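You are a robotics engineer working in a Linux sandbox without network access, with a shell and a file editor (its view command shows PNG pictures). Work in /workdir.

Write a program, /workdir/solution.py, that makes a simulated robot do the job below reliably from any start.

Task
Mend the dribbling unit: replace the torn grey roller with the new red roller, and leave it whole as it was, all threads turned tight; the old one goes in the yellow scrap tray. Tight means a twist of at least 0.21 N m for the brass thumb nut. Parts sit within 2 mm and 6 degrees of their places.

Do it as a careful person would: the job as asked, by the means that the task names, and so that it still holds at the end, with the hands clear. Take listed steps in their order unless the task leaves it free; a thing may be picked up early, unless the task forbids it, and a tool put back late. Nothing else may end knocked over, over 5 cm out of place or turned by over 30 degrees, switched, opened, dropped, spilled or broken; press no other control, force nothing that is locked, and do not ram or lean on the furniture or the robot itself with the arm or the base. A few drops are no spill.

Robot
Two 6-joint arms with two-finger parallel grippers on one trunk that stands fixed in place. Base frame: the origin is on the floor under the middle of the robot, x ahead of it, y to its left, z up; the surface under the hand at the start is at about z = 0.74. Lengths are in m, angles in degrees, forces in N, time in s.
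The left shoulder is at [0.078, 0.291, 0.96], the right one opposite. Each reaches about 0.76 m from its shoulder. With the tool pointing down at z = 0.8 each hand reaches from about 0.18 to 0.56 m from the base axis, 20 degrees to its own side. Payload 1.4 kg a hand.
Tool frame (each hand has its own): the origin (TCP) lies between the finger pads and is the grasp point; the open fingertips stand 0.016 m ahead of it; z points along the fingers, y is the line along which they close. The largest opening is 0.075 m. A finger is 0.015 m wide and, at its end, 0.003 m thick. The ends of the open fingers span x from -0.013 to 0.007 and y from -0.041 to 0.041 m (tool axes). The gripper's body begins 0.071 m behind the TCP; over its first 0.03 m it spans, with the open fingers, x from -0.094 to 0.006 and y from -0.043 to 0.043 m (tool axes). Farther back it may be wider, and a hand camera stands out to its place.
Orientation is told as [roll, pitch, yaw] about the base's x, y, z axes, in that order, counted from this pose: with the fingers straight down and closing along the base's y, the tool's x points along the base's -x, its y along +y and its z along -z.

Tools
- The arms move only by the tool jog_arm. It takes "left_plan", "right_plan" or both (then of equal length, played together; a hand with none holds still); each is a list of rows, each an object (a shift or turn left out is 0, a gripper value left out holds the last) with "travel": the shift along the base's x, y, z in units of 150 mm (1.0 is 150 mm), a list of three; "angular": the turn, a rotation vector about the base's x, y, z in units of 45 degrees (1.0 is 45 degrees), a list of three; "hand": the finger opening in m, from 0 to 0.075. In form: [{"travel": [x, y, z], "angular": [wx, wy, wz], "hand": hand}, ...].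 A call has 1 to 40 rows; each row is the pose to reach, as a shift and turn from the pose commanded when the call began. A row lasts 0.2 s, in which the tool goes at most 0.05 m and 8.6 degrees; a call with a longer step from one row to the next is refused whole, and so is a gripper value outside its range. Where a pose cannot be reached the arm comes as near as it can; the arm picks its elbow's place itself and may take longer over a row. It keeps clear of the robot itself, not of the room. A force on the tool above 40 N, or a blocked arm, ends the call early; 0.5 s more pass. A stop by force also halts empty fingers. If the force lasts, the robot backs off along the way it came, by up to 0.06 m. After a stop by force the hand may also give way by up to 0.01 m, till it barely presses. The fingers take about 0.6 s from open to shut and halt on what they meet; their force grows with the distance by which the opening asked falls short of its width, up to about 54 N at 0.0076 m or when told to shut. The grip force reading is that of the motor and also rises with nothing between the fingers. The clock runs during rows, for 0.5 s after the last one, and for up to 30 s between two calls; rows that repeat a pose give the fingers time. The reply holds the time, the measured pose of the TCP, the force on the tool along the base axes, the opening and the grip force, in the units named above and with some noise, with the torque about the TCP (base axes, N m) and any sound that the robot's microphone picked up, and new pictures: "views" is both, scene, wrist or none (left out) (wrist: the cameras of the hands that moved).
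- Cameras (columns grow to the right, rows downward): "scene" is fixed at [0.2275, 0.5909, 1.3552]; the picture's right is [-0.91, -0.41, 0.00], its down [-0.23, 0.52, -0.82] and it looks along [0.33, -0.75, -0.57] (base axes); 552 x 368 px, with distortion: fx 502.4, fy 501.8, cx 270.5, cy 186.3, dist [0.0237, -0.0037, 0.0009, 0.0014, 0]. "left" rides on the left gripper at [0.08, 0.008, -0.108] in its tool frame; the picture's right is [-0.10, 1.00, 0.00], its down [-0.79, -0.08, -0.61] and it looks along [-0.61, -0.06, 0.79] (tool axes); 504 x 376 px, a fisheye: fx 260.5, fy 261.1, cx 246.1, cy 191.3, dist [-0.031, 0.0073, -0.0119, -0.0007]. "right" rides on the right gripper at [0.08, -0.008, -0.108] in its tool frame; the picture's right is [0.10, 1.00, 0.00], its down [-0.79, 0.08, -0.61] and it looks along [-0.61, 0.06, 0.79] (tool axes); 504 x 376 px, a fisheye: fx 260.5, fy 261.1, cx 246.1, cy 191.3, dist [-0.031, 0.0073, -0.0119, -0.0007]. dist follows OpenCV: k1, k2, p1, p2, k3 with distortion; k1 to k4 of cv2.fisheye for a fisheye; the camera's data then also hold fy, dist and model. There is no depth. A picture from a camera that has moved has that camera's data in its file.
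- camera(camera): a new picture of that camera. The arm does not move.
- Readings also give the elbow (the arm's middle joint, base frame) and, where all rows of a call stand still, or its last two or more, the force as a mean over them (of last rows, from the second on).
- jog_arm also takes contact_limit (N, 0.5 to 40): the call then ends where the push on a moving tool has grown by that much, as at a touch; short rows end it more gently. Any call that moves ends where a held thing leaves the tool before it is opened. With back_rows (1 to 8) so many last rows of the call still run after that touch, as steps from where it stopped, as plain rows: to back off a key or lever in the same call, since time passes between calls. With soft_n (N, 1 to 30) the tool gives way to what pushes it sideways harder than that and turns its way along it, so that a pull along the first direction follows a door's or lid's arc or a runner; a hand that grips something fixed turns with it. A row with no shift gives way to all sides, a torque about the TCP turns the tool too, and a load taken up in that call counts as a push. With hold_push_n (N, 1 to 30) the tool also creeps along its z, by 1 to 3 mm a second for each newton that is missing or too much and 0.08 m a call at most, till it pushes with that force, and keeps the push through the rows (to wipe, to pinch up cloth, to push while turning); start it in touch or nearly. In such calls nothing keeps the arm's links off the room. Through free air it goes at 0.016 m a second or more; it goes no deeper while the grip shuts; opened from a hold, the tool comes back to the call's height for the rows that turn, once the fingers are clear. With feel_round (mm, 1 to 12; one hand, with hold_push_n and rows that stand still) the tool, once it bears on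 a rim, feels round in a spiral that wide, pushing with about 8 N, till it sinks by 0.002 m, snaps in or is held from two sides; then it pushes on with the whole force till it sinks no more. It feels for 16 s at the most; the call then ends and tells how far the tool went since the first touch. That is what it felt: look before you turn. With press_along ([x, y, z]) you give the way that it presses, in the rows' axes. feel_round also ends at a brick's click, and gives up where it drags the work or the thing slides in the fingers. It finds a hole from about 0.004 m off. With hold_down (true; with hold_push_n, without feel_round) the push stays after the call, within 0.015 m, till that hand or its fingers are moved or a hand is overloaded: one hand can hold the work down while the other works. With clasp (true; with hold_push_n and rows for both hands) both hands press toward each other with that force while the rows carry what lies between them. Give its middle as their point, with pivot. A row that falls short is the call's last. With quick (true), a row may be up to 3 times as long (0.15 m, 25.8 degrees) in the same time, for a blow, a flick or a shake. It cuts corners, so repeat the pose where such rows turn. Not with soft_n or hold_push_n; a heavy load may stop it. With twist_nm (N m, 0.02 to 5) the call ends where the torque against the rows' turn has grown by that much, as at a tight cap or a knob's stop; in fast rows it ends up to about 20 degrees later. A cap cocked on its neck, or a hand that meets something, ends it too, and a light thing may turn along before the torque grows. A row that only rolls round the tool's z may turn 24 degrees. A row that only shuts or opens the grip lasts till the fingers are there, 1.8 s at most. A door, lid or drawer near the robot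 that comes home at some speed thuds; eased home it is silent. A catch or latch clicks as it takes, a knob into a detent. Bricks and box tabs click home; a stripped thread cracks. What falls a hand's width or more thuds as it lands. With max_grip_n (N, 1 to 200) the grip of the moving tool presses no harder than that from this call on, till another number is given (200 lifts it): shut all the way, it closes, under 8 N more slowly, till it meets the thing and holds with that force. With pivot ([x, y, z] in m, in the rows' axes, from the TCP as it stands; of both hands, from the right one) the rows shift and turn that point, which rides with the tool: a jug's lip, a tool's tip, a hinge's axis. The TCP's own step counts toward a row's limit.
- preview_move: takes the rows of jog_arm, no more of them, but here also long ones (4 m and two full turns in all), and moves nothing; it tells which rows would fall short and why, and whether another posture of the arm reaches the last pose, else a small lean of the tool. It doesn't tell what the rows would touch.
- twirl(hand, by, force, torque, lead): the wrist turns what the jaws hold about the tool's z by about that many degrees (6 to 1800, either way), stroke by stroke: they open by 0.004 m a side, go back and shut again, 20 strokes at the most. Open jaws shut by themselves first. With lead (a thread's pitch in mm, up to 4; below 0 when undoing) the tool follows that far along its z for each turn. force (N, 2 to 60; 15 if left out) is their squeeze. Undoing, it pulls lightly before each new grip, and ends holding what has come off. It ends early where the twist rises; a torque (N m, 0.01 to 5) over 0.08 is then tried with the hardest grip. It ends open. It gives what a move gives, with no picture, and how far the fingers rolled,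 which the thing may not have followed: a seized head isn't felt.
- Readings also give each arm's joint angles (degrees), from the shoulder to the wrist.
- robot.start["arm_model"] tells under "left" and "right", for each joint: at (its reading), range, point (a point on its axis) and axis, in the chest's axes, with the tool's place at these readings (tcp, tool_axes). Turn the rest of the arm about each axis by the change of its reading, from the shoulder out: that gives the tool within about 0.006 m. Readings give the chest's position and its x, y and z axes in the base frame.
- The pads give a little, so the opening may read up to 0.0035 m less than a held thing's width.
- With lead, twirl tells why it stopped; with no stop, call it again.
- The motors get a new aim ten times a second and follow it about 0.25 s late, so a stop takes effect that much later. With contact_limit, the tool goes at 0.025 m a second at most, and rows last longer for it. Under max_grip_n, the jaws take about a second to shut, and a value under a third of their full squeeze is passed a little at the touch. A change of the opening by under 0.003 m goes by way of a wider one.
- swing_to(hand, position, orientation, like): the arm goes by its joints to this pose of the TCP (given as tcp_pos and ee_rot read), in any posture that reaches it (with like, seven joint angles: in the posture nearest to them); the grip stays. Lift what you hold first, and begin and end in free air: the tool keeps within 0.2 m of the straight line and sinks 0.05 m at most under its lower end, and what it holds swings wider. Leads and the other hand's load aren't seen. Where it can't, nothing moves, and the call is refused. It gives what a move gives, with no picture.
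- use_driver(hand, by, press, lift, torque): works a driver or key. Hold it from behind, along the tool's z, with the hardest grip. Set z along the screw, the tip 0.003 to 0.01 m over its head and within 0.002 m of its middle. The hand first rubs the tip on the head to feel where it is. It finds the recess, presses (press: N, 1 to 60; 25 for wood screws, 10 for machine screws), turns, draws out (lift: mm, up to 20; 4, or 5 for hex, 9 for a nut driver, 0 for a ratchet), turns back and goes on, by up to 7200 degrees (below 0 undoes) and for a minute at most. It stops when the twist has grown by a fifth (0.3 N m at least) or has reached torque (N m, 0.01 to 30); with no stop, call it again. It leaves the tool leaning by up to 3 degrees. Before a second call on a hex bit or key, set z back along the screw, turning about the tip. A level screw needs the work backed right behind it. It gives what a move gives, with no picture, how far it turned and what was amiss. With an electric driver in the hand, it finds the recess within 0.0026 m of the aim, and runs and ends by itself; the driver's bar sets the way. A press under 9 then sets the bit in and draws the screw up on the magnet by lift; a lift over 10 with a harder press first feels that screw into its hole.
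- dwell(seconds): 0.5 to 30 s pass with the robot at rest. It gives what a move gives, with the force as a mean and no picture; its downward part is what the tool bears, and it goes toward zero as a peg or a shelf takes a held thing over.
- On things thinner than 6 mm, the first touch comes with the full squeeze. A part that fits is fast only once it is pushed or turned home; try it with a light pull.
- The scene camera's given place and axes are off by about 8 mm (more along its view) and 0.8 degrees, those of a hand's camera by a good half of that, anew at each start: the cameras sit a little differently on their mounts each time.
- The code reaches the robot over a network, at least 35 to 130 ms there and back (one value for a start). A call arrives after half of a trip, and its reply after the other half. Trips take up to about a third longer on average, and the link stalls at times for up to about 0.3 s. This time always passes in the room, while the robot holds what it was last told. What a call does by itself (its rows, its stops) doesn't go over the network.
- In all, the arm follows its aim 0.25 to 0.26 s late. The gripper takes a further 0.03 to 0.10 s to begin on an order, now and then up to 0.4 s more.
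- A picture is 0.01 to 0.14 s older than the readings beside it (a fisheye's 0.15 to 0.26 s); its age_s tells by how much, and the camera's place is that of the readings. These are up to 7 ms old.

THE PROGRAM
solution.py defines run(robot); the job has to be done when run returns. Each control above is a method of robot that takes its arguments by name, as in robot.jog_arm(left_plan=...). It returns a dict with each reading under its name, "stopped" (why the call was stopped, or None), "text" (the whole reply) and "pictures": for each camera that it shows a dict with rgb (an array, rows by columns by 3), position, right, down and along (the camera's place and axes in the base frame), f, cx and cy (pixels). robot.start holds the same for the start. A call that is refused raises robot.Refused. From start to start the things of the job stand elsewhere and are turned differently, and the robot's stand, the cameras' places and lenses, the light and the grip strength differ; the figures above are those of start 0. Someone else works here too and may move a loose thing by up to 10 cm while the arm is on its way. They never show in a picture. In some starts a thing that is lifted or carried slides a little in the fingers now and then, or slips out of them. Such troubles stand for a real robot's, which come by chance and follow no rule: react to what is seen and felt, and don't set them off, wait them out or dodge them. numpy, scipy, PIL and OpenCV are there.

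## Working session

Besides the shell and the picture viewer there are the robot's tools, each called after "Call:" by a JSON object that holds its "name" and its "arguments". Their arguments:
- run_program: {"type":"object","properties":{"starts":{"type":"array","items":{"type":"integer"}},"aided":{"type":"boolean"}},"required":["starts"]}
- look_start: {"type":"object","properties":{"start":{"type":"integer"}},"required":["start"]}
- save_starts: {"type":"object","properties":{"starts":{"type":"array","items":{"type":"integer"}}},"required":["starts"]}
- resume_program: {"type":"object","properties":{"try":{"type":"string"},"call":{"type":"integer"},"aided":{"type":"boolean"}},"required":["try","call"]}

Start 0 reads:
clock: 0.0
left_tcp_pos: [0.2983, 0.154, 1.0295]
left_ee_rot: [-0.1, -0.6, -0.4]
left_ft_force: [-0.5, 0.3, -0.8]
left_torque: [-0.01, 0.0, -0.02]
left_opening: 0.0749
left_grip_force: 0.1
left_joint angles: [27.5, 10.6, 0.0, 81.6, 87.3, 90.2, 27.1]
left_elbow: [0.1196, 0.2647, 1.2211]
right_tcp_pos: [0.3135, -0.1156, 0.9866]
right_ee_rot: [0.5, -0.2, 0.5]
right_ft_force: [-0.8, -1.0, -0.9]
right_torque: [0.02, 0.01, 0.01]
right_opening: 0.0751
right_grip_force: 0.1
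right_joint angles: [31.7, 16.9, 0.0, 83.6, 79.1, 89.6, 31.2]
right_elbow: [0.1422, -0.2484, 1.2119]
chest position: [0.0001, -0.0001, 0.9599]
chest axes: [[1.0, 0.0, 0.0], [0.0, 1.0, 0.0], [0.0, 0.0, 1.0]]
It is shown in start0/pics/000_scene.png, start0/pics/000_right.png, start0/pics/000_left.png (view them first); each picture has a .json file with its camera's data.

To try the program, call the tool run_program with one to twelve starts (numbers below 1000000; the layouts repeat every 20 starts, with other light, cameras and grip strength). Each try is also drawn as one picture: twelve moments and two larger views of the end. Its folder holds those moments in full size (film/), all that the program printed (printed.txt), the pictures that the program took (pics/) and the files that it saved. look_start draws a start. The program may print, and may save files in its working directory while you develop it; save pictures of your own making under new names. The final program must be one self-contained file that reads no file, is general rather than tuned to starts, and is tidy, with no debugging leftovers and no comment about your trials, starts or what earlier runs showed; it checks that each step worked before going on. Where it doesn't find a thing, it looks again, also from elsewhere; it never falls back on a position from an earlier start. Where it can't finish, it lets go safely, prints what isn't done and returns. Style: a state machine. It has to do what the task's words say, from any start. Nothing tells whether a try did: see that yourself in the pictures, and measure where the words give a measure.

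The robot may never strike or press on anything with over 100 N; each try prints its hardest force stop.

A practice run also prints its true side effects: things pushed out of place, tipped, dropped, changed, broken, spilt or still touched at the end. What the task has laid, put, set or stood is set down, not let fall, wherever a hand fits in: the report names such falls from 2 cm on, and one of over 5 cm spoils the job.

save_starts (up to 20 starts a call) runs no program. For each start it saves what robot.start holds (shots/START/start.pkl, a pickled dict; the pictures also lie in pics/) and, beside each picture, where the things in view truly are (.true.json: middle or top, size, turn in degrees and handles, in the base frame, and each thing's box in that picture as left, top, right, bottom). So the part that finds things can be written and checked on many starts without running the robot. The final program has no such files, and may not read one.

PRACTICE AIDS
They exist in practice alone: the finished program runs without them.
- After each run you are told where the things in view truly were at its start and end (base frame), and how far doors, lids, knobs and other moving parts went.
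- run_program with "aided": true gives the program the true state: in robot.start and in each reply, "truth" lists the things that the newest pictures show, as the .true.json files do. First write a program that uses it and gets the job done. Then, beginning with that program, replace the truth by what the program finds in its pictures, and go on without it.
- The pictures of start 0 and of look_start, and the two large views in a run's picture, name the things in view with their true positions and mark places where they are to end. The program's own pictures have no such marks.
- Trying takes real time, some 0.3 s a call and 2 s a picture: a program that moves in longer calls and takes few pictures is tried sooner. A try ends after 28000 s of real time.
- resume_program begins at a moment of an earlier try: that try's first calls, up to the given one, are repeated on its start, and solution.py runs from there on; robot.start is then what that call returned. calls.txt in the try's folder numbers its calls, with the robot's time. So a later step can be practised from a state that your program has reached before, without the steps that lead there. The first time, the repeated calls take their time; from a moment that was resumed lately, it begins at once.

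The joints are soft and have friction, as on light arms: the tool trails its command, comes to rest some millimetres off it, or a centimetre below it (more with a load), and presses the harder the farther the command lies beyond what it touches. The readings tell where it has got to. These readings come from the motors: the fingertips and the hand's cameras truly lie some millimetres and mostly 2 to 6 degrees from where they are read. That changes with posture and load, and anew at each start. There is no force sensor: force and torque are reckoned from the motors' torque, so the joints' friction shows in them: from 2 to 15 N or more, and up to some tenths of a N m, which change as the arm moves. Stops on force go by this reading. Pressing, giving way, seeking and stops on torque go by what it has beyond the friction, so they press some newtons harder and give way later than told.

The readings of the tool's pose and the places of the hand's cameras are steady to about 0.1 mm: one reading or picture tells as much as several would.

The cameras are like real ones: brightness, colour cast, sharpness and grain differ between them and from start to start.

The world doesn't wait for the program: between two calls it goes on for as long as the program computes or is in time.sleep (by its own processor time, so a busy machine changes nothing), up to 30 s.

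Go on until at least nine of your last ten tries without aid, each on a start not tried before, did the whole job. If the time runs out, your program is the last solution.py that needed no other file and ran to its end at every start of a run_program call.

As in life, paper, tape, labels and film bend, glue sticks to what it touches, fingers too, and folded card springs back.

```bash
cd /workdir; ls -laR . | head -50; cat start0/pics/*.json
```

```text
.:
total 16
drwxr-xr-x  4 agent agent 4096 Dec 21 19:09 .
drwxr-xr-x 22 root  root  4096 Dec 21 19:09 ..
drwxr-xr-x  2 agent agent 4096 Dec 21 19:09 pics
drwxr-xr-x  3 agent agent 4096 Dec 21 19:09 start0

./pics:
total 8
drwxr-xr-x 2 agent agent 4096 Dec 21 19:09 .
drwxr-xr-x 4 agent agent 4096 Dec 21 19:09 ..

./start0:
total 12
drwxr-xr-x 3 agent agent 4096 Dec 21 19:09 .
drwxr-xr-x 4 agent agent 4096 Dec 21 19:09 ..
drwxr-xr-x 2 agent agent 4096 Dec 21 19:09 pics

./start0/pics:
total 756
drwxr-xr-x 2 agent agent   4096 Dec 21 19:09 .
drwxr-xr-x 3 agent agent   4096 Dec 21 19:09 ..
-rw-r--r-- 1 agent agent    277 Jan  1  1970 000_left.json
-rw-r--r-- 1 agent agent 244867 Jan  1  1970 000_left.png
-rw-r--r-- 1 agent agent    275 Jan  1  1970 000_right.json
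-rw-r--r-- 1 agent agent 232325 Jan  1  1970 000_right.png
-rw-r--r-- 1 agent agent    277 Jan  1  1970 000_scene.json
-rw-r--r-- 1 agent agent 272015 Jan  1  1970 000_scene.png
{"position": [0.2177, 0.1622, 1.1362], "right": [0.1051, 0.9945, -0.0005], "down": [0.7802, -0.0822, 0.6202], "along": [0.6167, -0.0655, -0.7845], "f": 260.5, "cx": 246.1, "cy": 191.3, "fy": 261.1, "dist": [-0.031, 0.0073, -0.0119, -0.0007], "model": "fisheye", "age_s": 0.204}{"position": [0.2339, -0.1238, 1.0943], "right": [-0.1059, 0.9943, 0.009], "down": [0.7849, 0.0781, 0.6147], "along": [0.6105, 0.0722, -0.7887], "f": 260.5, "cx": 246.1, "cy": 191.3, "fy": 261.1, "dist": [-0.031, 0.0073, -0.0119, -0.0007], "model": "fisheye", "age_s": 0.255}{"position": [0.2275, 0.5909, 1.3552], "right": [-0.9138, -0.4062, 0.0], "down": [-0.2311, 0.5198, -0.8225], "along": [0.3341, -0.7515, -0.5688], "f": 502.4, "cx": 270.5, "cy": 186.3, "fy": 501.8, "dist": [0.0237, -0.0037, 0.0009, 0.0014, 0], "model": "radial", "age_s": 0.129}
```

View /workdir/start0/pics/000_scene.png

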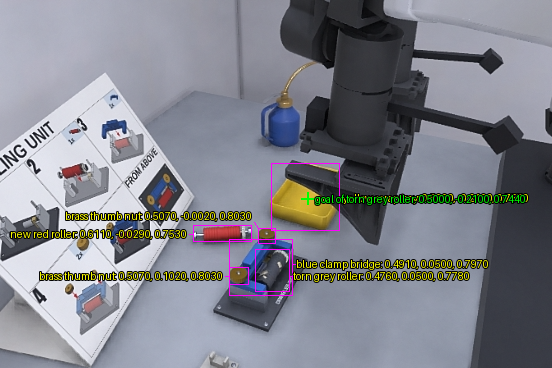

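View /workdir/start0/pics/000_right.png

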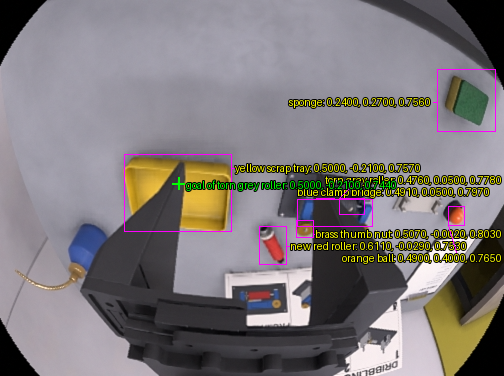

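View /workdir/start0/pics/000_left.png

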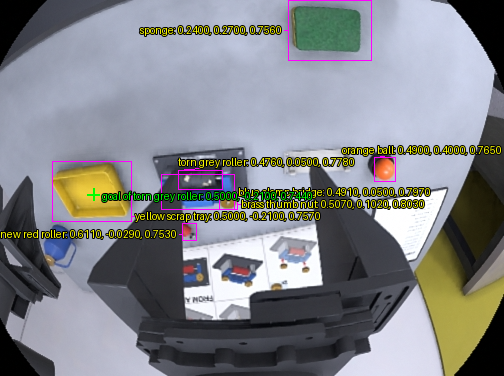

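Call:
{"name": "save_starts", "arguments": {"starts": [0,1,2,3,4,5,6,7,8,9,10,11,12,13,14,15,16,17,18,19]}}

```text
shots/0: start.pkl, pics/000_scene.true.json, pics/000_right.true.json, pics/000_left.true.json
shots/1: start.pkl, pics/000_scene.true.json, pics/000_right.true.json, pics/000_left.true.json
shots/2: start.pkl, pics/000_scene.true.json, pics/000_right.true.json, pics/000_left.true.json
shots/3: start.pkl, pics/000_scene.true.json, pics/000_right.true.json, pics/000_left.true.json
shots/4: start.pkl, pics/000_scene.true.json, pics/000_right.true.json, pics/000_left.true.json
shots/5: start.pkl, pics/000_scene.true.json, pics/000_right.true.json, pics/000_left.true.json
shots/6: start.pkl, pics/000_scene.true.json, pics/000_right.true.json, pics/000_left.true.json
shots/7: start.pkl, pics/000_scene.true.json, pics/000_right.true.json, pics/000_left.true.json
shots/8: start.pkl, pics/000_scene.true.json, pics/000_right.true.json, pics/000_left.true.json
shots/9: start.pkl, pics/000_scene.true.json, pics/000_right.true.json, pics/000_left.true.json
shots/10: start.pkl, pics/000_scene.true.json, pics/000_right.true.json, pics/000_left.true.json
shots/11: start.pkl, pics/000_scene.true.json, pics/000_right.true.json, pics/000_left.true.json
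shots/12: start.pkl, pics/000_scene.true.json, pics/000_right.true.json, pics/000_left.true.json
shots/13: start.pkl, pics/000_scene.true.json, pics/000_right.true.json, pics/000_left.true.json
shots/14: start.pkl, pics/000_scene.true.json, pics/000_right.true.json, pics/000_left.true.json
shots/15: start.pkl, pics/000_scene.true.json, pics/000_right.true.json, pics/000_left.true.json
shots/16: start.pkl, pics/000_scene.true.json, pics/000_right.true.json, pics/000_left.true.json
shots/17: start.pkl, pics/000_scene.true.json, pics/000_right.true.json, pics/000_left.true.json
shots/18: start.pkl, pics/000_scene.true.json, pics/000_right.true.json, pics/000_left.true.json
shots/19: start.pkl, pics/000_scene.true.json, pics/000_right.true.json, pics/000_left.true.json
```

```bash
cd /workdir; ls -R | head -60; nproc; free -g; python3 -V; python3 -c "import cv2, scipy, numpy; print(cv2.__version__, scipy.__version__, numpy.__version__)"; pip list 2>/dev/null
```

```text
.:
pics
shots
start0

./pics:

./shots:
0
1
10
11
12
13
14
15
16
17
18
19
2
3
4
5
6
7
8
9

./shots/0:
pics
start.pkl

./shots/0/pics:
000_left.json
000_left.png
000_left.true.json
000_right.json
000_right.png
000_right.true.json
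000_scene.json
000_scene.png
000_scene.true.json

./shots/1:
pics
start.pkl

./shots/1/pics:
000_left.json
000_left.png
000_left.true.json
000_right.json
000_right.png
000_right.true.json
000_scene.json
000_scene.png
000_scene.true.json

./shots/10:
2
               total        used        free      shared  buff/cache   available
Mem:               3           0           3           0           0           3
Swap:              0           0           0
Python 3.13.15
4.12.0 1.16.1 2.3.5
```

```bash
cd /workdir; cat shots/0/pics/000_scene.true.json; echo; cat shots/0/pics/000_right.true.json; echo; python3 -c "
import pickle
s=pickle.load(open('shots/0/start.pkl','rb'))
for k,v in s.items():
    if k=='pictures':
        for c,p in v.items():
            print(c,{a:(b if a!='rgb' else b.shape) for a,b in p.items()})
    else: print(k,repr(v))
"
```

```text
{"time_s": 0.0, "things": [{"name": "new red roller", "centre": [0.611, -0.029, 0.753], "size": [0.108, 0.026, 0.026], "yaw": -150.0, "tilt": 8, "foot_top_z": [0.738, 0.768], "box": [193, 225, 251, 241]}, {"name": "blue clamp bridge", "centre": [0.491, 0.05, 0.797], "size": [0.12, 0.056, 0.022], "yaw": -90.0, "tilt": 0, "foot_top_z": [0.786, 0.808], "box": [229, 239, 292, 295]}, {"name": "brass thumb nut", "centre": [0.507, 0.102, 0.803], "size": [0.028, 0.027, 0.014], "yaw": -90.0, "tilt": 0, "foot_top_z": [0.796, 0.81], "box": [229, 267, 248, 284]}, {"name": "brass thumb nut", "centre": [0.507, -0.002, 0.803], "size": [0.028, 0.027, 0.014], "yaw": -90.0, "tilt": 0, "foot_top_z": [0.796, 0.81], "box": [258, 228, 275, 243]}, {"name": "torn grey roller", "centre": [0.476, 0.05, 0.778], "size": [0.108, 0.026, 0.026], "yaw": -90.0, "tilt": 0, "foot_top_z": [0.765, 0.791], "box": [255, 249, 289, 291]}, {"name": "yellow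 scrap tray", "top": [0.5, -0.21, 0.744], "size": [0.16, 0.11], "yaw": -90.0}, {"name": "sponge", "centre": [0.24, 0.27, 0.756], "corners": [[0.27, 0.315, 0.743], [0.21, 0.315, 0.743], [0.21, 0.225, 0.757], [0.27, 0.225, 0.743]], "top_z": 0.772}, {"name": "yellow scrap tray", "centre": [0.5, -0.21, 0.757], "size": [0.17, 0.12, 0.035], "yaw": -90.0, "tilt": 0, "foot_top_z": [0.74, 0.775], "box": [271, 163, 339, 230]}, {"name": "orange ball", "centre": [0.49, 0.4, 0.765], "size": [0.043, 0.043, 0.043], "yaw": -90.0, "tilt": 0, "foot_top_z": [0.744, 0.787]}]}
{"time_s": 0.0, "things": [{"name": "new red roller", "centre": [0.611, -0.029, 0.753], "size": [0.108, 0.026, 0.026], "yaw": -150.0, "tilt": 8, "foot_top_z": [0.738, 0.768], "box": [259, 226, 286, 264]}, {"name": "blue clamp bridge", "centre": [0.491, 0.05, 0.797], "size": [0.12, 0.056, 0.022], "yaw": -90.0, "tilt": 0, "foot_top_z": [0.786, 0.808], "box": [297, 199, 372, 226]}, {"name": "brass thumb nut", "centre": [0.507, 0.102, 0.803], "size": [0.028, 0.027, 0.014], "yaw": -90.0, "tilt": 0, "foot_top_z": [0.796, 0.81]}, {"name": "brass thumb nut", "centre": [0.507, -0.002, 0.803], "size": [0.028, 0.027, 0.014], "yaw": -90.0, "tilt": 0, "foot_top_z": [0.796, 0.81], "box": [296, 220, 313, 237]}, {"name": "torn grey roller", "centre": [0.476, 0.05, 0.778], "size": [0.108, 0.026, 0.026], "yaw": -90.0, "tilt": 0, "foot_top_z": [0.765, 0.791], "box": [339, 198, 364, 214]}, {"name": "yellow scrap tray", "top": [0.5, -0.21, 0.744], "size": [0.16, 0.11], "yaw": -90.0}, {"name": "sponge", "centre": [0.24, 0.27, 0.756], "corners": [[0.27, 0.315, 0.743], [0.21, 0.315, 0.743], [0.21, 0.225, 0.757], [0.27, 0.225, 0.743]], "top_z": 0.772, "box": [437, 69, 495, 131]}, {"name": "yellow scrap tray", "centre": [0.5, -0.21, 0.757], "size":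 [0.17, 0.12, 0.035], "yaw": -90.0, "tilt": 0, "foot_top_z": [0.74, 0.775], "box": [124, 154, 231, 231]}, {"name": "orange ball", "centre": [0.49, 0.4, 0.765], "size": [0.043, 0.043, 0.043], "yaw": -90.0, "tilt": 0, "foot_top_z": [0.744, 0.787], "box": [448, 206, 464, 225]}]}
stopped None
text 'clock: 0.0\nleft_tcp_pos: [0.2983, 0.154, 1.0295]\nleft_ee_rot: [-0.1, -0.6, -0.4]\nleft_ft_force: [-0.5, 0.3, -0.8]\nleft_torque: [-0.01, 0.0, -0.02]\nleft_opening: 0.0749\nleft_grip_force: 0.1\nleft_joint angles: [27.5, 10.6, 0.0, 81.6, 87.3, 90.2, 27.1]\nleft_elbow: [0.1196, 0.2647, 1.2211]\nright_tcp_pos: [0.3135, -0.1156, 0.9866]\nright_ee_rot: [0.5, -0.2, 0.5]\nright_ft_force: [-0.8, -1.0, -0.9]\nright_torque: [0.02, 0.01, 0.01]\nright_opening: 0.0751\nright_grip_force: 0.1\nright_joint angles: [31.7, 16.9, 0.0, 83.6, 79.1, 89.6, 31.2]\nright_elbow: [0.1422, -0.2484, 1.2119]\nchest position: [0.0001, -0.0001, 0.9599]\nchest axes: [[1.0, 0.0, 0.0], [0.0, 1.0, 0.0], [0.0, 0.0, 1.0]]'
clock 0.0
left_tcp_pos [0.2983, 0.154, 1.0295]
left_ee_rot [-0.1, -0.6, -0.4]
left_ft_force [-0.5, 0.3, -0.8]
left_torque [-0.01, 0.0, -0.02]
left_opening 0.0749
left_grip_force 0.1
left_joint angles [27.5, 10.6, 0.0, 81.6, 87.3, 90.2, 27.1]
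left_elbow [0.1196, 0.2647, 1.2211]
right_tcp_pos [0.3135, -0.1156, 0.9866]
right_ee_rot [0.5, -0.2, 0.5]
right_ft_force [-0.8, -1.0, -0.9]
right_torque [0.02, 0.01, 0.01]
right_opening 0.0751
right_grip_force 0.1
right_joint angles [31.7, 16.9, 0.0, 83.6, 79.1, 89.6, 31.2]
right_elbow [0.1422, -0.2484, 1.2119]
chest position [0.0001, -0.0001, 0.9599]
chest axes [[1.0, 0.0, 0.0], [0.0, 1.0, 0.0], [0.0, 0.0, 1.0]]
scene {'position': array([0.2275, 0.5909, 1.3552]), 'right': array([-0.9138, -0.4062,  0.    ]), 'down': array([-0.2311,  0.5198, -0.8225]), 'along': array([ 0.3341, -0.7515, -0.5688]), 'f': 502.4, 'cx': 270.5, 'cy': 186.3, 'fy': 501.8, 'dist': array([ 0.0237, -0.0037,  0.0009,  0.0014,  0.    ]), 'model': 'radial', 'age_s': 0.129, 'rgb': (368, 552, 3)}
right {'position': array([ 0.2339, -0.1238,  1.0943]), 'right': array([-0.1059,  0.9943,  0.009 ]), 'down': array([0.7849, 0.0781, 0.6147]), 'along': array([ 0.6105,  0.0722, -0.7887]), 'f': 260.5, 'cx': 246.1, 'cy': 191.3, 'fy': 261.1, 'dist': array([-0.031 ,  0.0073, -0.0119, -0.0007]), 'model': 'fisheye', 'age_s': 0.255, 'rgb': (376, 504, 3)}
left {'position': array([0.2177, 0.1622, 1.1362]), 'right': array([ 1.051e-01,  9.945e-01, -5.000e-04]), 'down': array([ 0.7802, -0.0822,  0.6202]), 'along': array([ 0.6167, -0.0655, -0.7845]), 'f': 260.5, 'cx': 246.1, 'cy': 191.3, 'fy': 261.1, 'dist': array([-0.031 ,  0.0073, -0.0119, -0.0007]), 'model': 'fisheye', 'age_s': 0.204, 'rgb': (376, 504, 3)}
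arm_model {'left': {'at': [27.5, 10.6, 0.0, 81.55, 87.27, 90.19, 27.06], 'range': [[-148.0, 173.0], [-88.0, 118.0], [0.0, 0.0], [2.0, 175.0], [-88.0, 88.0], [2.0, 178.0], [-118.0, 118.0]], 'point': [[0.06, 0.3, -0.0409], [0.0777, 0.2907, 0.0], [0.0777, 0.2907, 0.0], [0.1208, 0.2683, 0.2595], [0.34, 0.1543, 0.3103], [0.3757, 0.1357, 0.2367], [0.341, 0.1539, 0.201]], 'axis': [[0.0, 0.0, -1.0], [0.4617, 0.887, 0.0], [0.0, 0.0, 0.0], [0.4617, 0.887, 0.0], [0.4617, 0.887, 0.0], [0.887, -0.4617, 0.0102], [-0.0106, 0.0017, 0.9999]], 'slides': [False, False, False, False, False, False, False], 'tcp': [0.2984, 0.154, 0.0695], 'tool_axes': [[-0.9999, 0.0075, -0.0106], [0.0075, 1.0, -0.0016], [0.0106, -0.0017, -0.9999]]}, 'right': {'at': [31.68, 16.89, 0.0, 83.58, 79.11, 89.64, 31.17], 'range': [[-148.0, 173.0], [-88.0, 118.0], [0.0, 0.0], [2.0, 175.0], [-88.0, 88.0], [2.0, 178.0], [-118.0, 118.0]], 'point': [[0.06, -0.3, -0.0409], [0.077, -0.2895, 0.0], [0.077, -0.2895, 0.0], [0.1423, -0.2492, 0.2526], [0.3566, -0.117, 0.2671], [0.3907, -0.096, 0.1934], [0.3571, -0.1164, 0.1578]], 'axis': [[0.0, 0.0, 1.0], [-0.5251, 0.851, 0.0], [0.0, 0.0, 0.0], [-0.5251, 0.851, 0.0], [-0.5251, 0.851, 0.0], [-0.851, -0.5251, -0.0073], [0.0029, 0.0092, -1.0]], 'slides': [False, False, False, False, False, False, False], 'tcp': [0.3135, -0.1156, 0.0267], 'tool_axes': [[-1.0, -0.0089, -0.003], [-0.0089, 0.9999, 0.0092], [0.0029, 0.0092, -1.0]]}}
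```

```bash
cd /workdir; mkdir -p v; python3 -c "
import cv2,numpy as np
ims=[cv2.imread(f'shots/{i}/pics/000_scene.png') for i in range(20)]
for i,im in enumerate(ims): cv2.putText(im,str(i),(5,25),0,1,(0,0,255),2)
for k in range(0,20,9):
    sub=ims[k:k+9]
    while len(sub)<9: sub.append(np.zeros_like(ims[0]))
    cv2.imwrite(f'v/scenes{k}.png',np.vstack([np.hstack(sub[j:j+3]) for j in (0,3,6)]))
im=cv2.imread('shots/0/pics/000_scene.png')
cv2.imwrite('v/a.png',cv2.resize(im[60:368,0:350],None,fx=4,fy=4,interpolation=cv2.INTER_CUBIC))
"
```

```text
(no output)
```

View /workdir/v/scenes0.png

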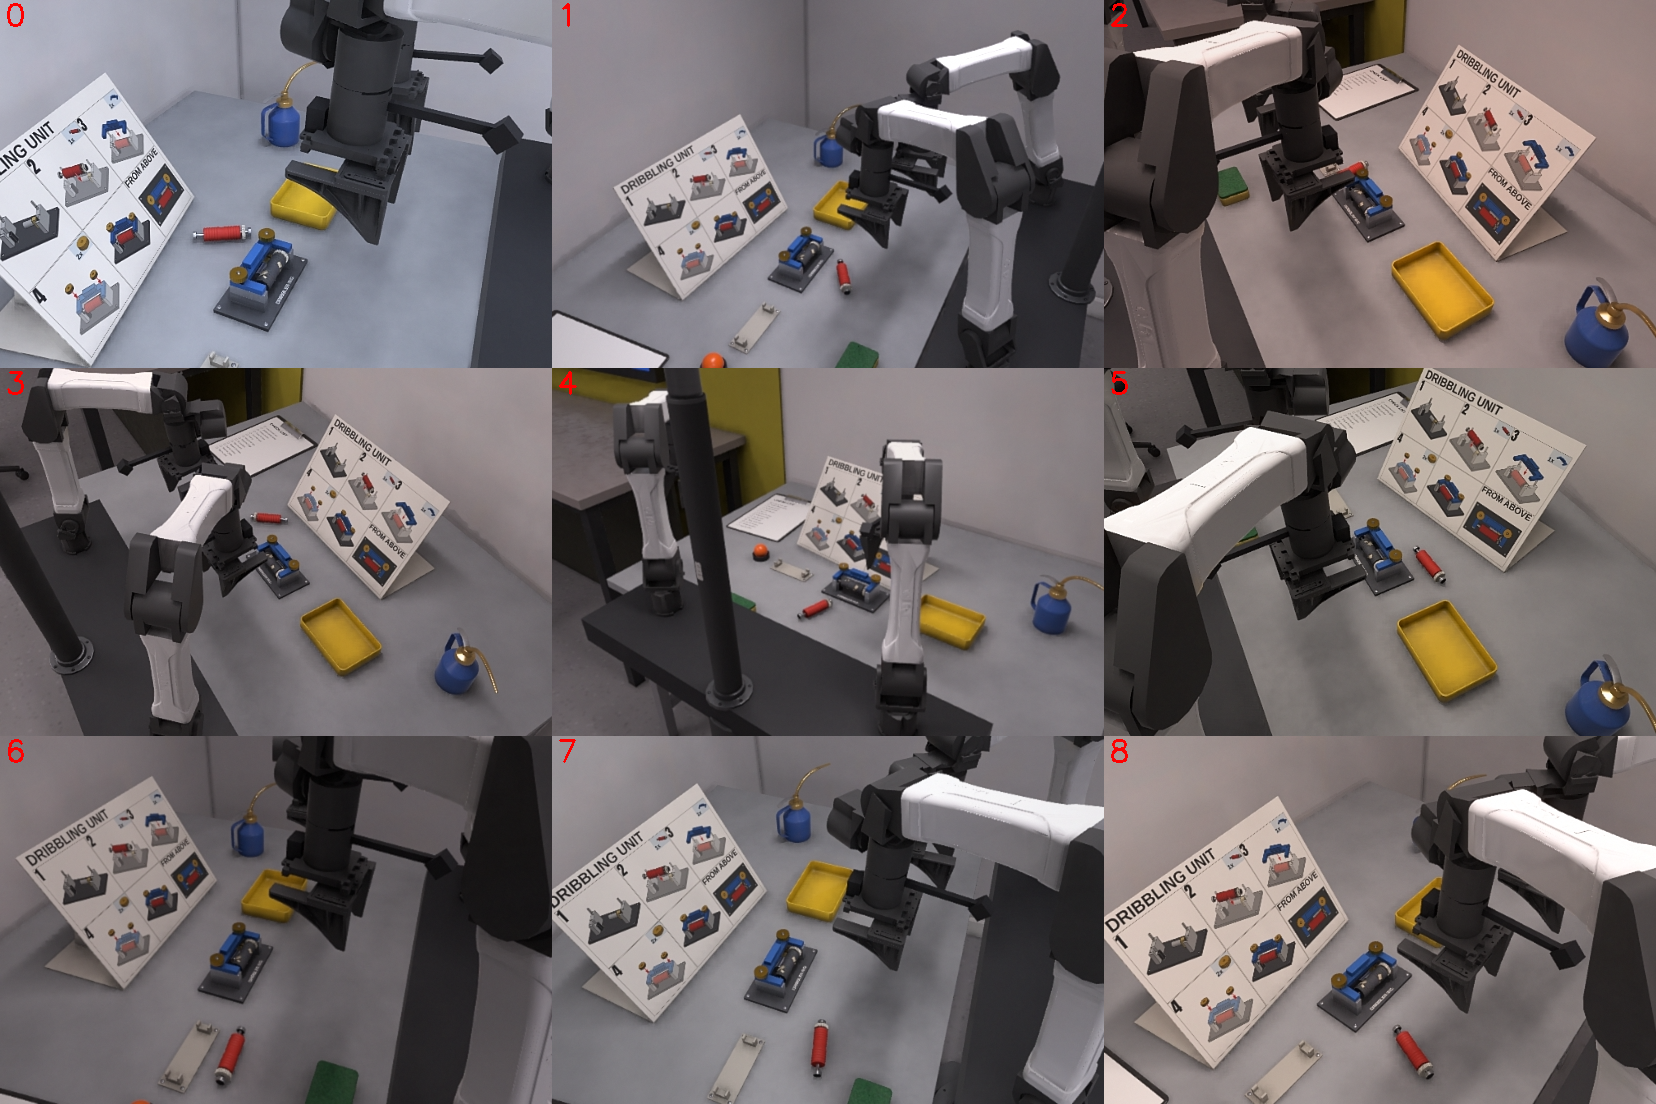

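View /workdir/v/a.png

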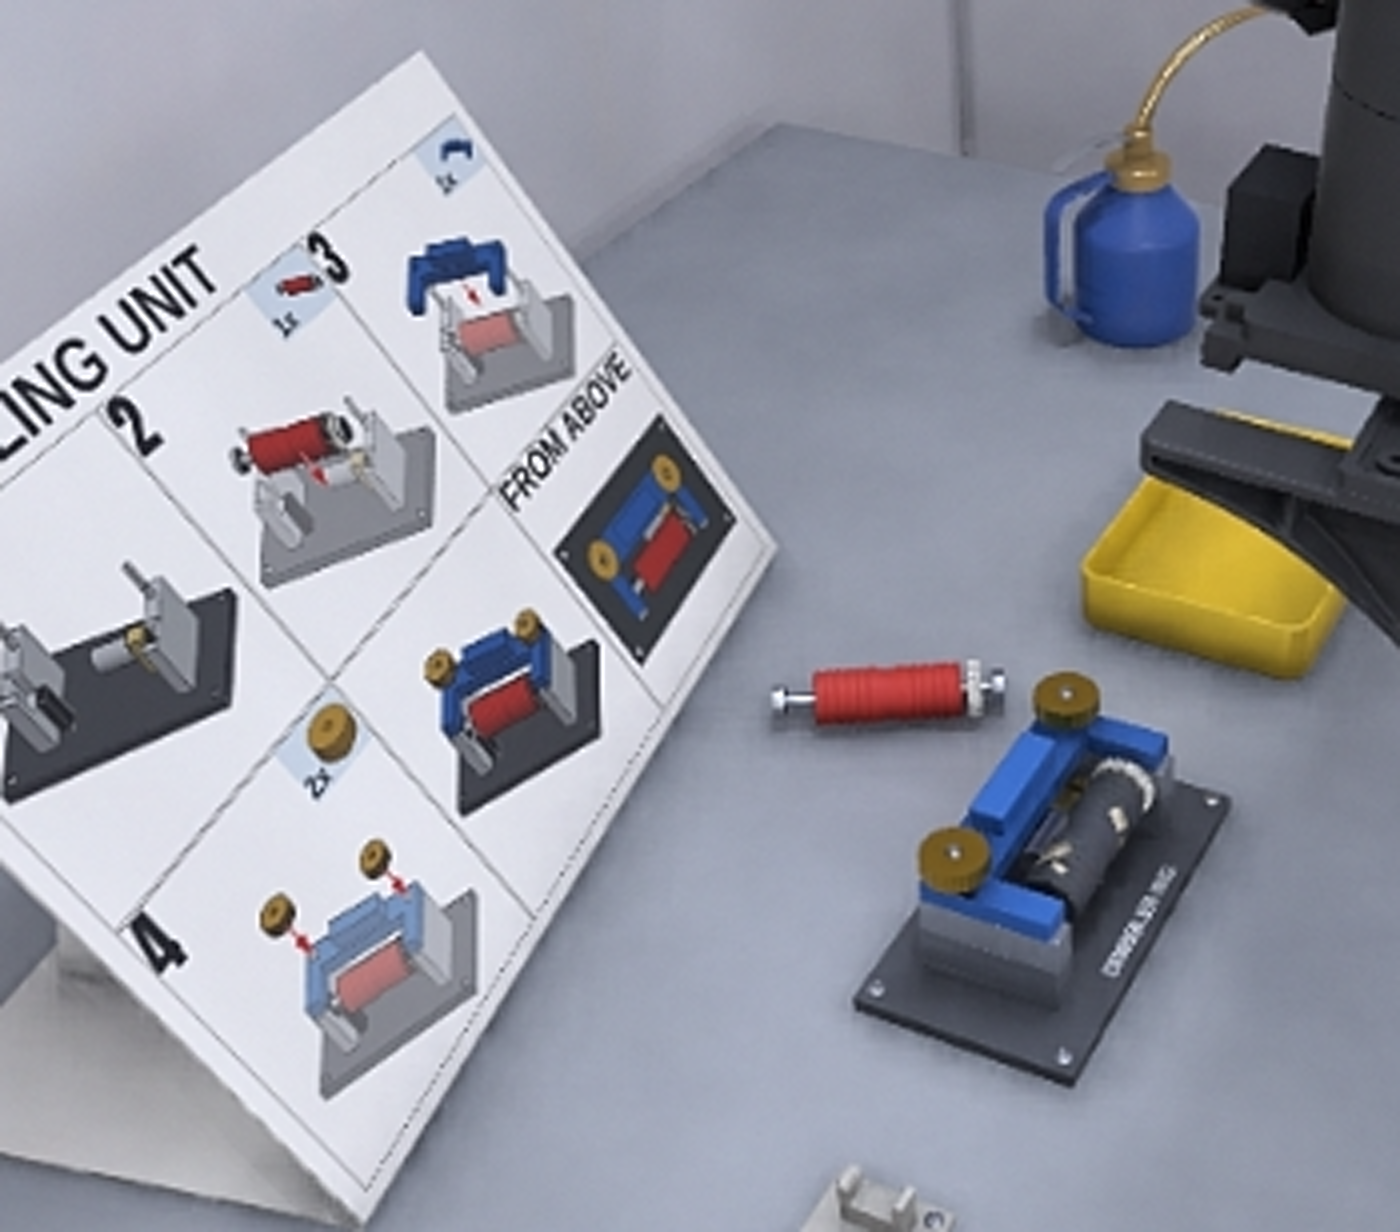

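```bash
cd /workdir; python3 -c "
import json,pickle
for i in range(20):
    t={}
    for c in ('scene','left','right'):
        for th in json.load(open(f'shots/{i}/pics/000_{c}.true.json'))['things']:
            if 'centre' in th: t[(th['name'],tuple(th['centre']))]=th
    s=pickle.load(open(f'shots/{i}/start.pkl','rb'))
    print('---',i,s['left_tcp_pos'],s['right_tcp_pos'],s['scene']['position'],s['chest position'])
    for k,th in sorted(t.items()):
        print('   ',th['name'],th['centre'],th.get('size'),th.get('yaw'),th.get('tilt'))
"
```

```text
Traceback (most recent call last):
  File "<string>", line 9, in <module>
    print('---',i,s['left_tcp_pos'],s['right_tcp_pos'],s['scene']['position'],s['chest position'])
                                                       ~^^^^^^^^^
KeyError: 'scene'
```

```bash
cd /workdir; python3 -c "
import json,pickle
for i in range(20):
    t={}
    for c in ('scene','left','right'):
        for th in json.load(open(f'shots/{i}/pics/000_{c}.true.json'))['things']:
            if 'centre' in th: t[(th['name'],tuple(th['centre']))]=th
    s=pickle.load(open(f'shots/{i}/start.pkl','rb'))
    print('---',i,s['left_tcp_pos'],s['right_tcp_pos'],s['pictures']['scene']['position'],s['chest position'],s['arm_model']['left']['point'][0],s['arm_model']['right']['point'][0])
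    print('   '+'; '.join(f\"{th['name'].split()[-2][:3] if len(th['name'].split())>1 else 'sp'} {th['centre']} {th.get('yaw')} {th.get('tilt') or ''}\" for k,th in sorted(t.items())))
"
```

```text
--- 0 [0.2983, 0.154, 1.0295] [0.3135, -0.1156, 0.9866] [0.2275 0.5909 1.3552] [0.0001, -0.0001, 0.9599] [0.06, 0.3, -0.0409] [0.06, -0.3, -0.0409]
   cla [0.491, 0.05, 0.797] -90.0 ; thu [0.507, -0.002, 0.803] -90.0 ; thu [0.507, 0.102, 0.803] -90.0 ; red [0.611, -0.029, 0.753] -150.0 8; ora [0.49, 0.4, 0.765] -90.0 ; sp [0.24, 0.27, 0.756] None ; gre [0.476, 0.05, 0.778] -90.0 ; scr [0.5, -0.21, 0.757] -90.0 
--- 1 [0.2988, 0.1524, 0.986] [0.2678, -0.0522, 0.9864] [0.0524 0.9071 1.6256] [0.0, -0.0001, 0.9599] [0.06, 0.3, -0.0409] [0.06, -0.3, -0.0409]
   cla [0.541, 0.1, 0.797] -90.0 ; thu [0.557, 0.048, 0.803] -90.0 ; thu [0.557, 0.152, 0.803] -90.0 ; red [0.426, 0.097, 0.753] 125.0 ; ora [0.54, 0.45, 0.765] -90.0 ; sp [0.29, 0.32, 0.756] None ; gre [0.526, 0.1, 0.778] -90.0 ; scr [0.55, -0.16, 0.757] -90.0 
--- 2 [0.3038, 0.1372, 0.9863] [0.262, -0.0807, 0.9859] [ 0.1514 -0.549   1.4277] [-0.0001, 0.0, 0.9601] [0.06, 0.3, -0.0409] [0.06, -0.3, -0.0409]
   cla [0.491, 0.05, 0.797] -90.0 ; thu [0.507, -0.002, 0.803] -90.0 ; thu [0.507, 0.102, 0.803] -90.0 ; red [0.512, 0.177, 0.753] 9.0 ; ora [0.49, 0.4, 0.765] -90.0 ; sp [0.24, 0.27, 0.756] None ; gre [0.476, 0.05, 0.778] -90.0 ; scr [0.5, -0.21, 0.757] -90.0 
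--- 3 [0.2914, 0.1631, 1.02] [0.2629, -0.0774, 0.9862] [ 0.0216 -0.6712  1.7866] [-0.0001, -0.0, 0.9601] [0.06, 0.3, -0.0409] [0.06, -0.3, -0.0409]
   cla [0.491, 0.05, 0.797] -90.0 ; thu [0.507, -0.002, 0.803] -90.0 ; thu [0.507, 0.102, 0.803] -90.0 ; red [0.57, 0.22, 0.753] 141.0 ; ora [0.49, 0.4, 0.765] -90.0 ; sp [0.24, 0.27, 0.756] None ; gre [0.476, 0.05, 0.778] -90.0 ; scr [0.5, -0.21, 0.757] -90.0 
--- 4 [0.2528, 0.4672, 1.0219] [0.3154, -0.111, 0.9864] [-0.4864 -0.5271  1.57  ] [-0.0001, 0.0, 0.9601] [0.06, 0.3, -0.0409] [0.06, -0.3, -0.0409]
   cla [0.491, 0.05, 0.797] -90.0 ; thu [0.507, -0.002, 0.803] -90.0 ; thu [0.507, 0.102, 0.803] -90.0 ; red [0.359, 0.095, 0.753] -17.0 ; ora [0.49, 0.4, 0.765] -90.0 ; sp [0.24, 0.27, 0.756] None ; gre [0.476, 0.05, 0.778] -90.0 ; scr [0.5, -0.21, 0.757] -90.0 
--- 5 [0.2911, 0.1681, 0.9861] [0.2637, -0.0763, 0.9862] [ 0.2198 -0.4533  1.5002] [-0.0001, -0.0002, 0.9601] [0.06, 0.3, -0.0409] [0.06, -0.3, -0.0409]
   cla [0.491, 0.1, 0.797] -90.0 ; thu [0.507, 0.048, 0.803] -90.0 ; thu [0.507, 0.152, 0.803] -90.0 ; red [0.583, 0.031, 0.753] -87.0 ; ora [0.49, 0.45, 0.765] -90.0 ; sp [0.24, 0.32, 0.756] None ; gre [0.476, 0.1, 0.778] -90.0 ; scr [0.5, -0.16, 0.757] -90.0 
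--- 6 [0.2606, 0.0813, 1.0152] [0.334, -0.2113, 0.9863] [0.2006 0.5412 1.3686] [-0.0002, -0.0001, 0.9601] [0.06, 0.3, -0.0409] [0.06, -0.3, -0.0409]
   cla [0.491, -0.05, 0.797] -90.0 ; thu [0.507, -0.102, 0.803] -90.0 ; thu [0.507, 0.002, 0.803] -90.0 ; red [0.413, 0.152, 0.753] 95.0 ; ora [0.49, 0.3, 0.765] -90.0 ; sp [0.24, 0.17, 0.756] None ; gre [0.476, -0.05, 0.778] -90.0 ; scr [0.5, -0.31, 0.757] -90.0 
--- 7 [0.3014, 0.1477, 0.9862] [0.2669, -0.0628, 0.9861] [0.2635 0.5972 1.4974] [-0.0, -0.0, 0.96] [0.06, 0.3, -0.0409] [0.06, -0.3, -0.0409]
   cla [0.541, 0.1, 0.797] -90.0 ; thu [0.557, 0.048, 0.803] -90.0 ; thu [0.557, 0.152, 0.803] -90.0 ; red [0.404, 0.235, 0.753] -74.0 ; ora [0.54, 0.45, 0.765] -90.0 ; sp [0.29, 0.32, 0.756] None ; gre [0.526, 0.1, 0.778] -90.0 ; scr [0.55, -0.16, 0.757] -90.0 
--- 8 [0.2992, 0.1474, 0.9862] [0.2685, -0.0521, 0.9864] [0.1284 0.579  1.5068] [-0.0001, -0.0001, 0.96] [0.06, 0.3, -0.0409] [0.06, -0.3, -0.0409]
   cla [0.541, 0.1, 0.797] -90.0 ; thu [0.557, 0.048, 0.803] -90.0 ; thu [0.557, 0.152, 0.803] -90.0 ; red [0.389, 0.157, 0.753] 158.0 ; ora [0.54, 0.45, 0.765] -90.0 ; sp [0.29, 0.32, 0.756] None ; gre [0.526, 0.1, 0.778] -90.0 ; scr [0.55, -0.16, 0.757] -90.0 
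--- 9 [0.2881, 0.1689, 0.9861] [0.3138, -0.1139, 0.9868] [0.0675 0.9467 1.6571] [-0.0001, -0.0002, 0.9601] [0.06, 0.3, -0.0409] [0.06, -0.3, -0.0409]
   cla [0.541, 0.1, 0.797] -90.0 ; thu [0.557, 0.048, 0.803] -90.0 ; thu [0.557, 0.152, 0.803] -90.0 ; red [0.431, 0.206, 0.753] 23.0 ; ora [0.54, 0.45, 0.765] -90.0 ; sp [0.29, 0.32, 0.756] None ; gre [0.526, 0.1, 0.778] -90.0 ; scr [0.55, -0.16, 0.757] -90.0 
--- 10 [0.2762, 0.4335, 0.9853] [0.3339, -0.2122, 0.9864] [0.0838 0.4447 1.6625] [-0.0002, -0.0, 0.9601] [0.06, 0.3, -0.0409] [0.06, -0.3, -0.0409]
   cla [0.491, -0.05, 0.797] -90.0 ; thu [0.507, -0.102, 0.803] -90.0 ; thu [0.507, 0.002, 0.803] -90.0 ; sp [0.708, -0.08, 0.873] -91.0 ; red [0.42, 0.132, 0.753] 94.0 ; ora [0.49, 0.3, 0.765] -90.0 ; sp [0.24, 0.17, 0.756] None ; gre [0.476, -0.05, 0.778] -90.0 ; scr [0.5, -0.31, 0.757] -90.0 
--- 11 [0.322, 0.2319, 0.9861] [0.318, -0.1054, 0.9863] [0.3032 0.6819 1.4998] [0.0, -0.0001, 0.96] [0.06, 0.3, -0.0409] [0.06, -0.3, -0.0409]
   cla [0.491, 0.1, 0.797] -90.0 ; thu [0.507, 0.048, 0.803] -90.0 ; thu [0.507, 0.152, 0.803] -90.0 ; red [0.585, 0.136, 0.753] -86.0 ; ora [0.49, 0.45, 0.765] -90.0 ; sp [0.24, 0.32, 0.756] None ; gre [0.476, 0.1, 0.778] -90.0 ; scr [0.5, -0.16, 0.757] -90.0 
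--- 12 [0.317, 0.2364, 0.9858] [0.2688, -0.0478, 0.9865] [ 0.0697 -0.5598  1.3482] [-0.0, 0.0001, 0.9601] [0.06, 0.3, -0.0409] [0.06, -0.3, -0.0409]
   cla [0.491, 0.15, 0.797] -90.0 ; thu [0.507, 0.098, 0.803] -90.0 ; thu [0.507, 0.202, 0.803] -90.0 ; red [0.385, 0.119, 0.753] -59.0 ; ora [0.49, 0.5, 0.765] -90.0 ; sp [0.24, 0.37, 0.756] None ; gre [0.476, 0.15, 0.778] -90.0 ; scr [0.5, -0.11, 0.757] -90.0 
--- 13 [0.2891, 0.1671, 0.9863] [0.3023, -0.1422, 0.9862] [0.0348 0.8332 2.1235] [-0.0, 0.0, 0.96] [0.06, 0.3, -0.0409] [0.06, -0.3, -0.0409]
   cla [0.491, 0.05, 0.797] -90.0 ; thu [0.507, -0.002, 0.803] -90.0 ; thu [0.507, 0.102, 0.803] -90.0 ; red [0.584, 0.13, 0.753] -82.0 ; ora [0.49, 0.4, 0.765] -90.0 ; sp [0.24, 0.27, 0.756] None ; gre [0.476, 0.05, 0.778] -90.0 ; scr [0.5, -0.21, 0.757] -90.0 
--- 14 [0.2472, 0.4744, 0.985] [0.3093, -0.1274, 0.9865] [0.0996 0.7504 1.9173] [-0.0002, -0.0, 0.9599] [0.06, 0.3, -0.0409] [0.06, -0.3, -0.0409]
   cla [0.491, 0.05, 0.797] -90.0 ; thu [0.507, -0.002, 0.803] -90.0 ; thu [0.507, 0.102, 0.803] -90.0 ; red [0.566, 0.228, 0.753] -132.0 ; ora [0.49, 0.4, 0.765] -90.0 ; sp [0.24, 0.27, 0.756] None ; gre [0.476, 0.05, 0.778] -90.0 ; scr [0.5, -0.21, 0.757] -90.0 
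--- 15 [0.3181, 0.2375, 0.9858] [0.2705, -0.037, 0.987] [ 0.2568 -0.3549  1.6047] [0.0001, 0.0001, 0.96] [0.06, 0.3, -0.0409] [0.06, -0.3, -0.0409]
   cla [0.491, 0.15, 0.797] -90.0 ; thu [0.507, 0.098, 0.803] -90.0 ; thu [0.507, 0.202, 0.803] -90.0 ; red [0.59, 0.359, 0.753] -167.0 ; ora [0.49, 0.5, 0.765] -90.0 ; sp [0.24, 0.37, 0.756] None ; gre [0.476, 0.15, 0.778] -90.0 ; scr [0.5, -0.11, 0.757] -90.0 
--- 16 [0.2874, 0.1697, 1.019] [0.3052, -0.1352, 0.9866] [ 0.0983 -0.7071  1.3364] [-0.0, -0.0001, 0.9602] [0.06, 0.3, -0.0409] [0.06, -0.3, -0.0409]
   cla [0.491, 0.05, 0.797] -90.0 ; thu [0.507, -0.002, 0.803] -90.0 ; thu [0.507, 0.102, 0.803] -90.0 ; red [0.365, 0.205, 0.753] -29.0 ; ora [0.49, 0.4, 0.765] -90.0 ; sp [0.24, 0.27, 0.756] None ; gre [0.476, 0.05, 0.778] -90.0 ; scr [0.5, -0.21, 0.757] -90.0 
--- 17 [0.2822, 0.424, 0.9827] [0.2983, -0.1501, 1.0258] [ 0.215  -0.6093  1.538 ] [0.0, -0.0001, 0.96] [0.06, 0.3, -0.0409] [0.06, -0.3, -0.0409]
   cla [0.491, -0.05, 0.797] -90.0 ; thu [0.507, -0.102, 0.803] -90.0 ; thu [0.507, 0.002, 0.803] -90.0 ; red [0.383, -0.001, 0.753] -99.0 170; ora [0.49, 0.3, 0.765] -90.0 ; sp [0.24, 0.17, 0.756] None ; gre [0.476, -0.05, 0.778] -90.0 ; scr [0.5, -0.31, 0.757] -90.0 
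--- 18 [0.2959, 0.1593, 1.0149] [0.2652, -0.0749, 0.9859] [ 0.1503 -0.6392  1.3443] [0.0001, -0.0, 0.96] [0.06, 0.3, -0.0409] [0.06, -0.3, -0.0409]
   cla [0.491, 0.05, 0.797] -90.0 ; thu [0.507, -0.002, 0.803] -90.0 ; thu [0.507, 0.102, 0.803] -90.0 ; red [0.606, 0.107, 0.753] -78.0 ; ora [0.49, 0.4, 0.765] -90.0 ; sp [0.24, 0.27, 0.756] None ; gre [0.476, 0.05, 0.778] -90.0 ; scr [0.5, -0.21, 0.757] -90.0 
--- 19 [0.3174, 0.2375, 0.9862] [0.2705, -0.0462, 0.9861] [ 0.0243 -0.605   1.811 ] [0.0002, -0.0, 0.9601] [0.06, 0.3, -0.0409] [0.06, -0.3, -0.0409]
   cla [0.491, 0.1, 0.797] -90.0 ; thu [0.507, 0.048, 0.803] -90.0 ; thu [0.507, 0.152, 0.803] -90.0 ; sp [0.72, 0.197, 0.873] -89.0 ; red [0.519, 0.303, 0.756] -154.0 8; ora [0.49, 0.45, 0.765] -90.0 ; sp [0.24, 0.32, 0.756] None ; gre [0.476, 0.1, 0.778] -90.0 ; scr [0.5, -0.16, 0.757] -90.0 
```

View /workdir/v/scenes9.png

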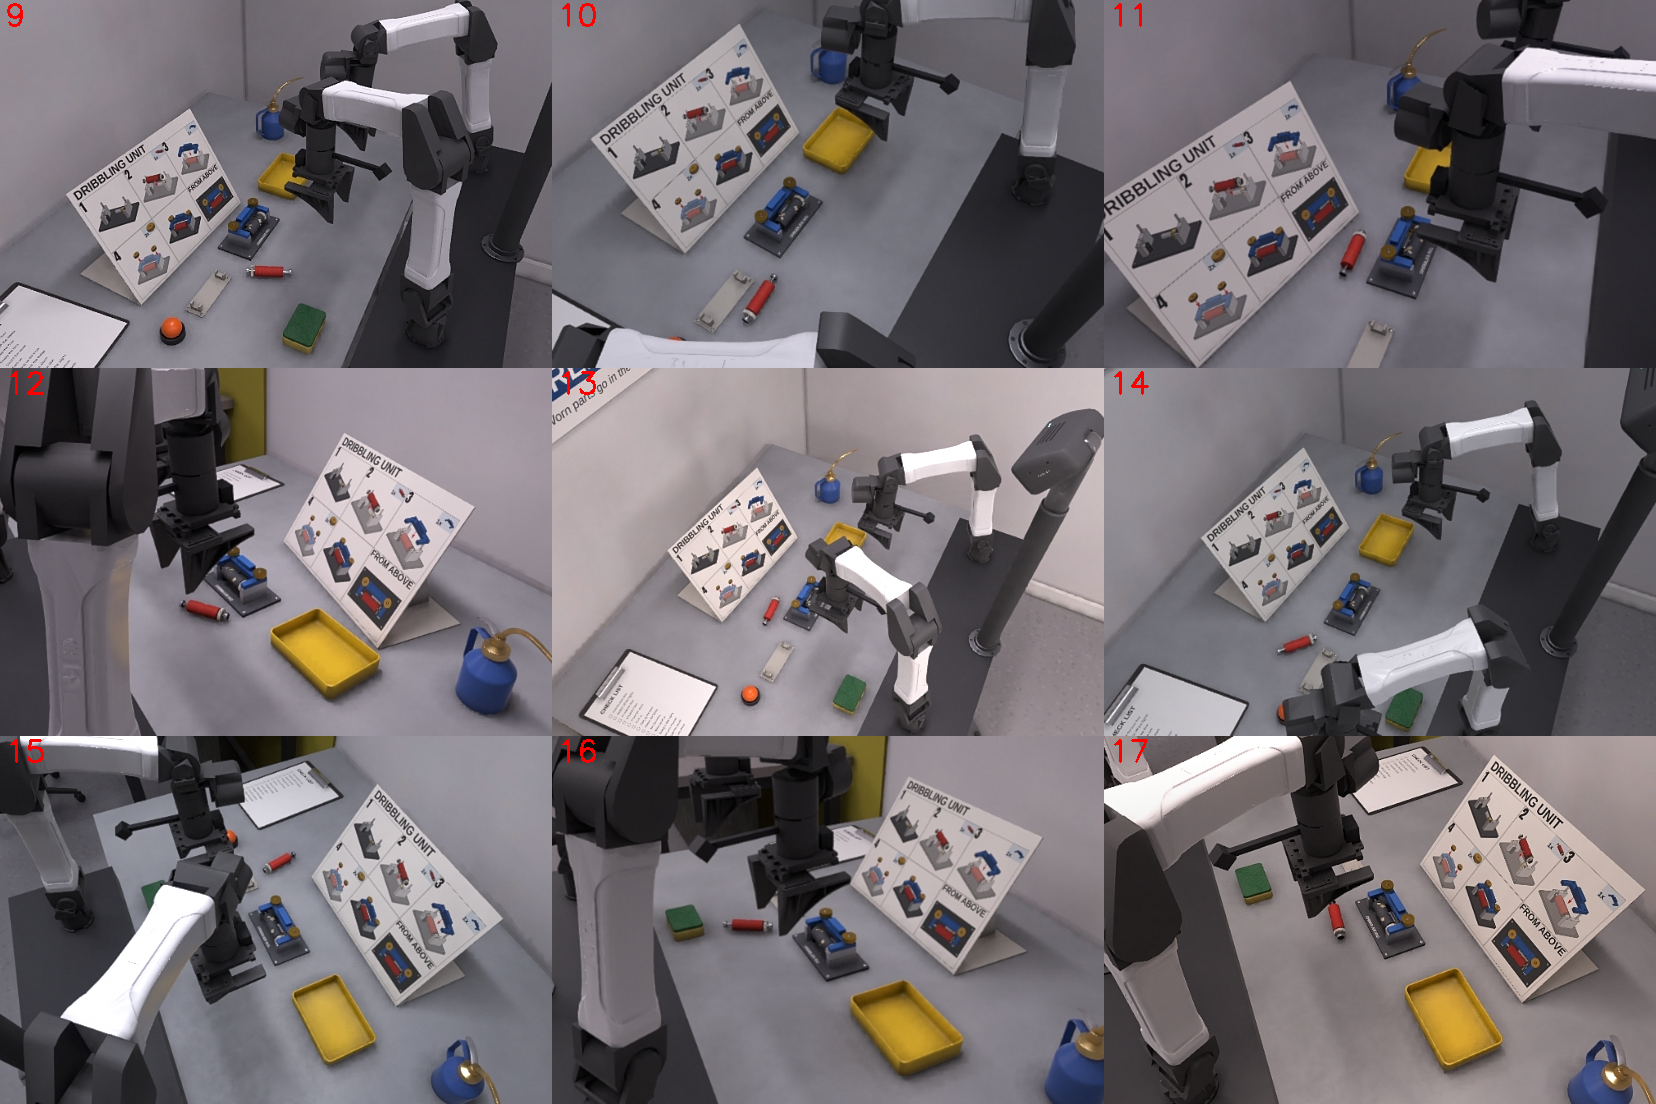

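Call:
{"name": "look_start", "arguments": {"start": 19}}

```text
clock: 0.0
left_tcp_pos: [0.3174, 0.2375, 0.9862]
left_ee_rot: [0.2, -0.4, -0.6]
left_ft_force: [-1.1, 0.3, 0.8]
left_torque: [0.01, -0.03, 0.0]
left_opening: 0.0749
left_grip_force: 0.0
left_joint angles: [12.0, 7.4, 0.0, 95.2, 77.0, 90.3, 11.4]
left_elbow: [0.113, 0.2871, 1.2231]
right_tcp_pos: [0.2705, -0.0462, 0.9861]
right_ee_rot: [0.2, -0.3, 0.6]
right_ft_force: [-0.6, -0.4, -0.2]
right_torque: [-0.05, -0.01, 0.0]
right_opening: 0.075
right_grip_force: 0.1
right_joint angles: [45.0, 19.1, 0.0, 80.7, 79.8, 90.1, 44.4]
right_elbow: [0.1339, -0.2261, 1.2105]
chest position: [0.0002, -0.0, 0.9601]
chest axes: [[1.0, 0.0, 0.0], [0.0, 1.0, 0.0], [0.0, 0.0, 1.0]]
pictures: runs/002_start19/pics/000_scene.png, runs/002_start19/pics/000_right.png, runs/002_start19/pics/000_left.png
```

```bash
cd /workdir; python3 -c "
import cv2,numpy as np
ims=[cv2.imread(f'shots/{i}/pics/000_{c}.png') for i in (19,0,9,15) for c in ('scene','left','right')]
ims=[cv2.resize(i,(552,376)) for i in ims]
cv2.imwrite(f'v/a.png',np.vstack([np.hstack(ims[j:j+3]) for j in (0,3,6,9)]))
"; ls runs
```

```text
002_start19
```

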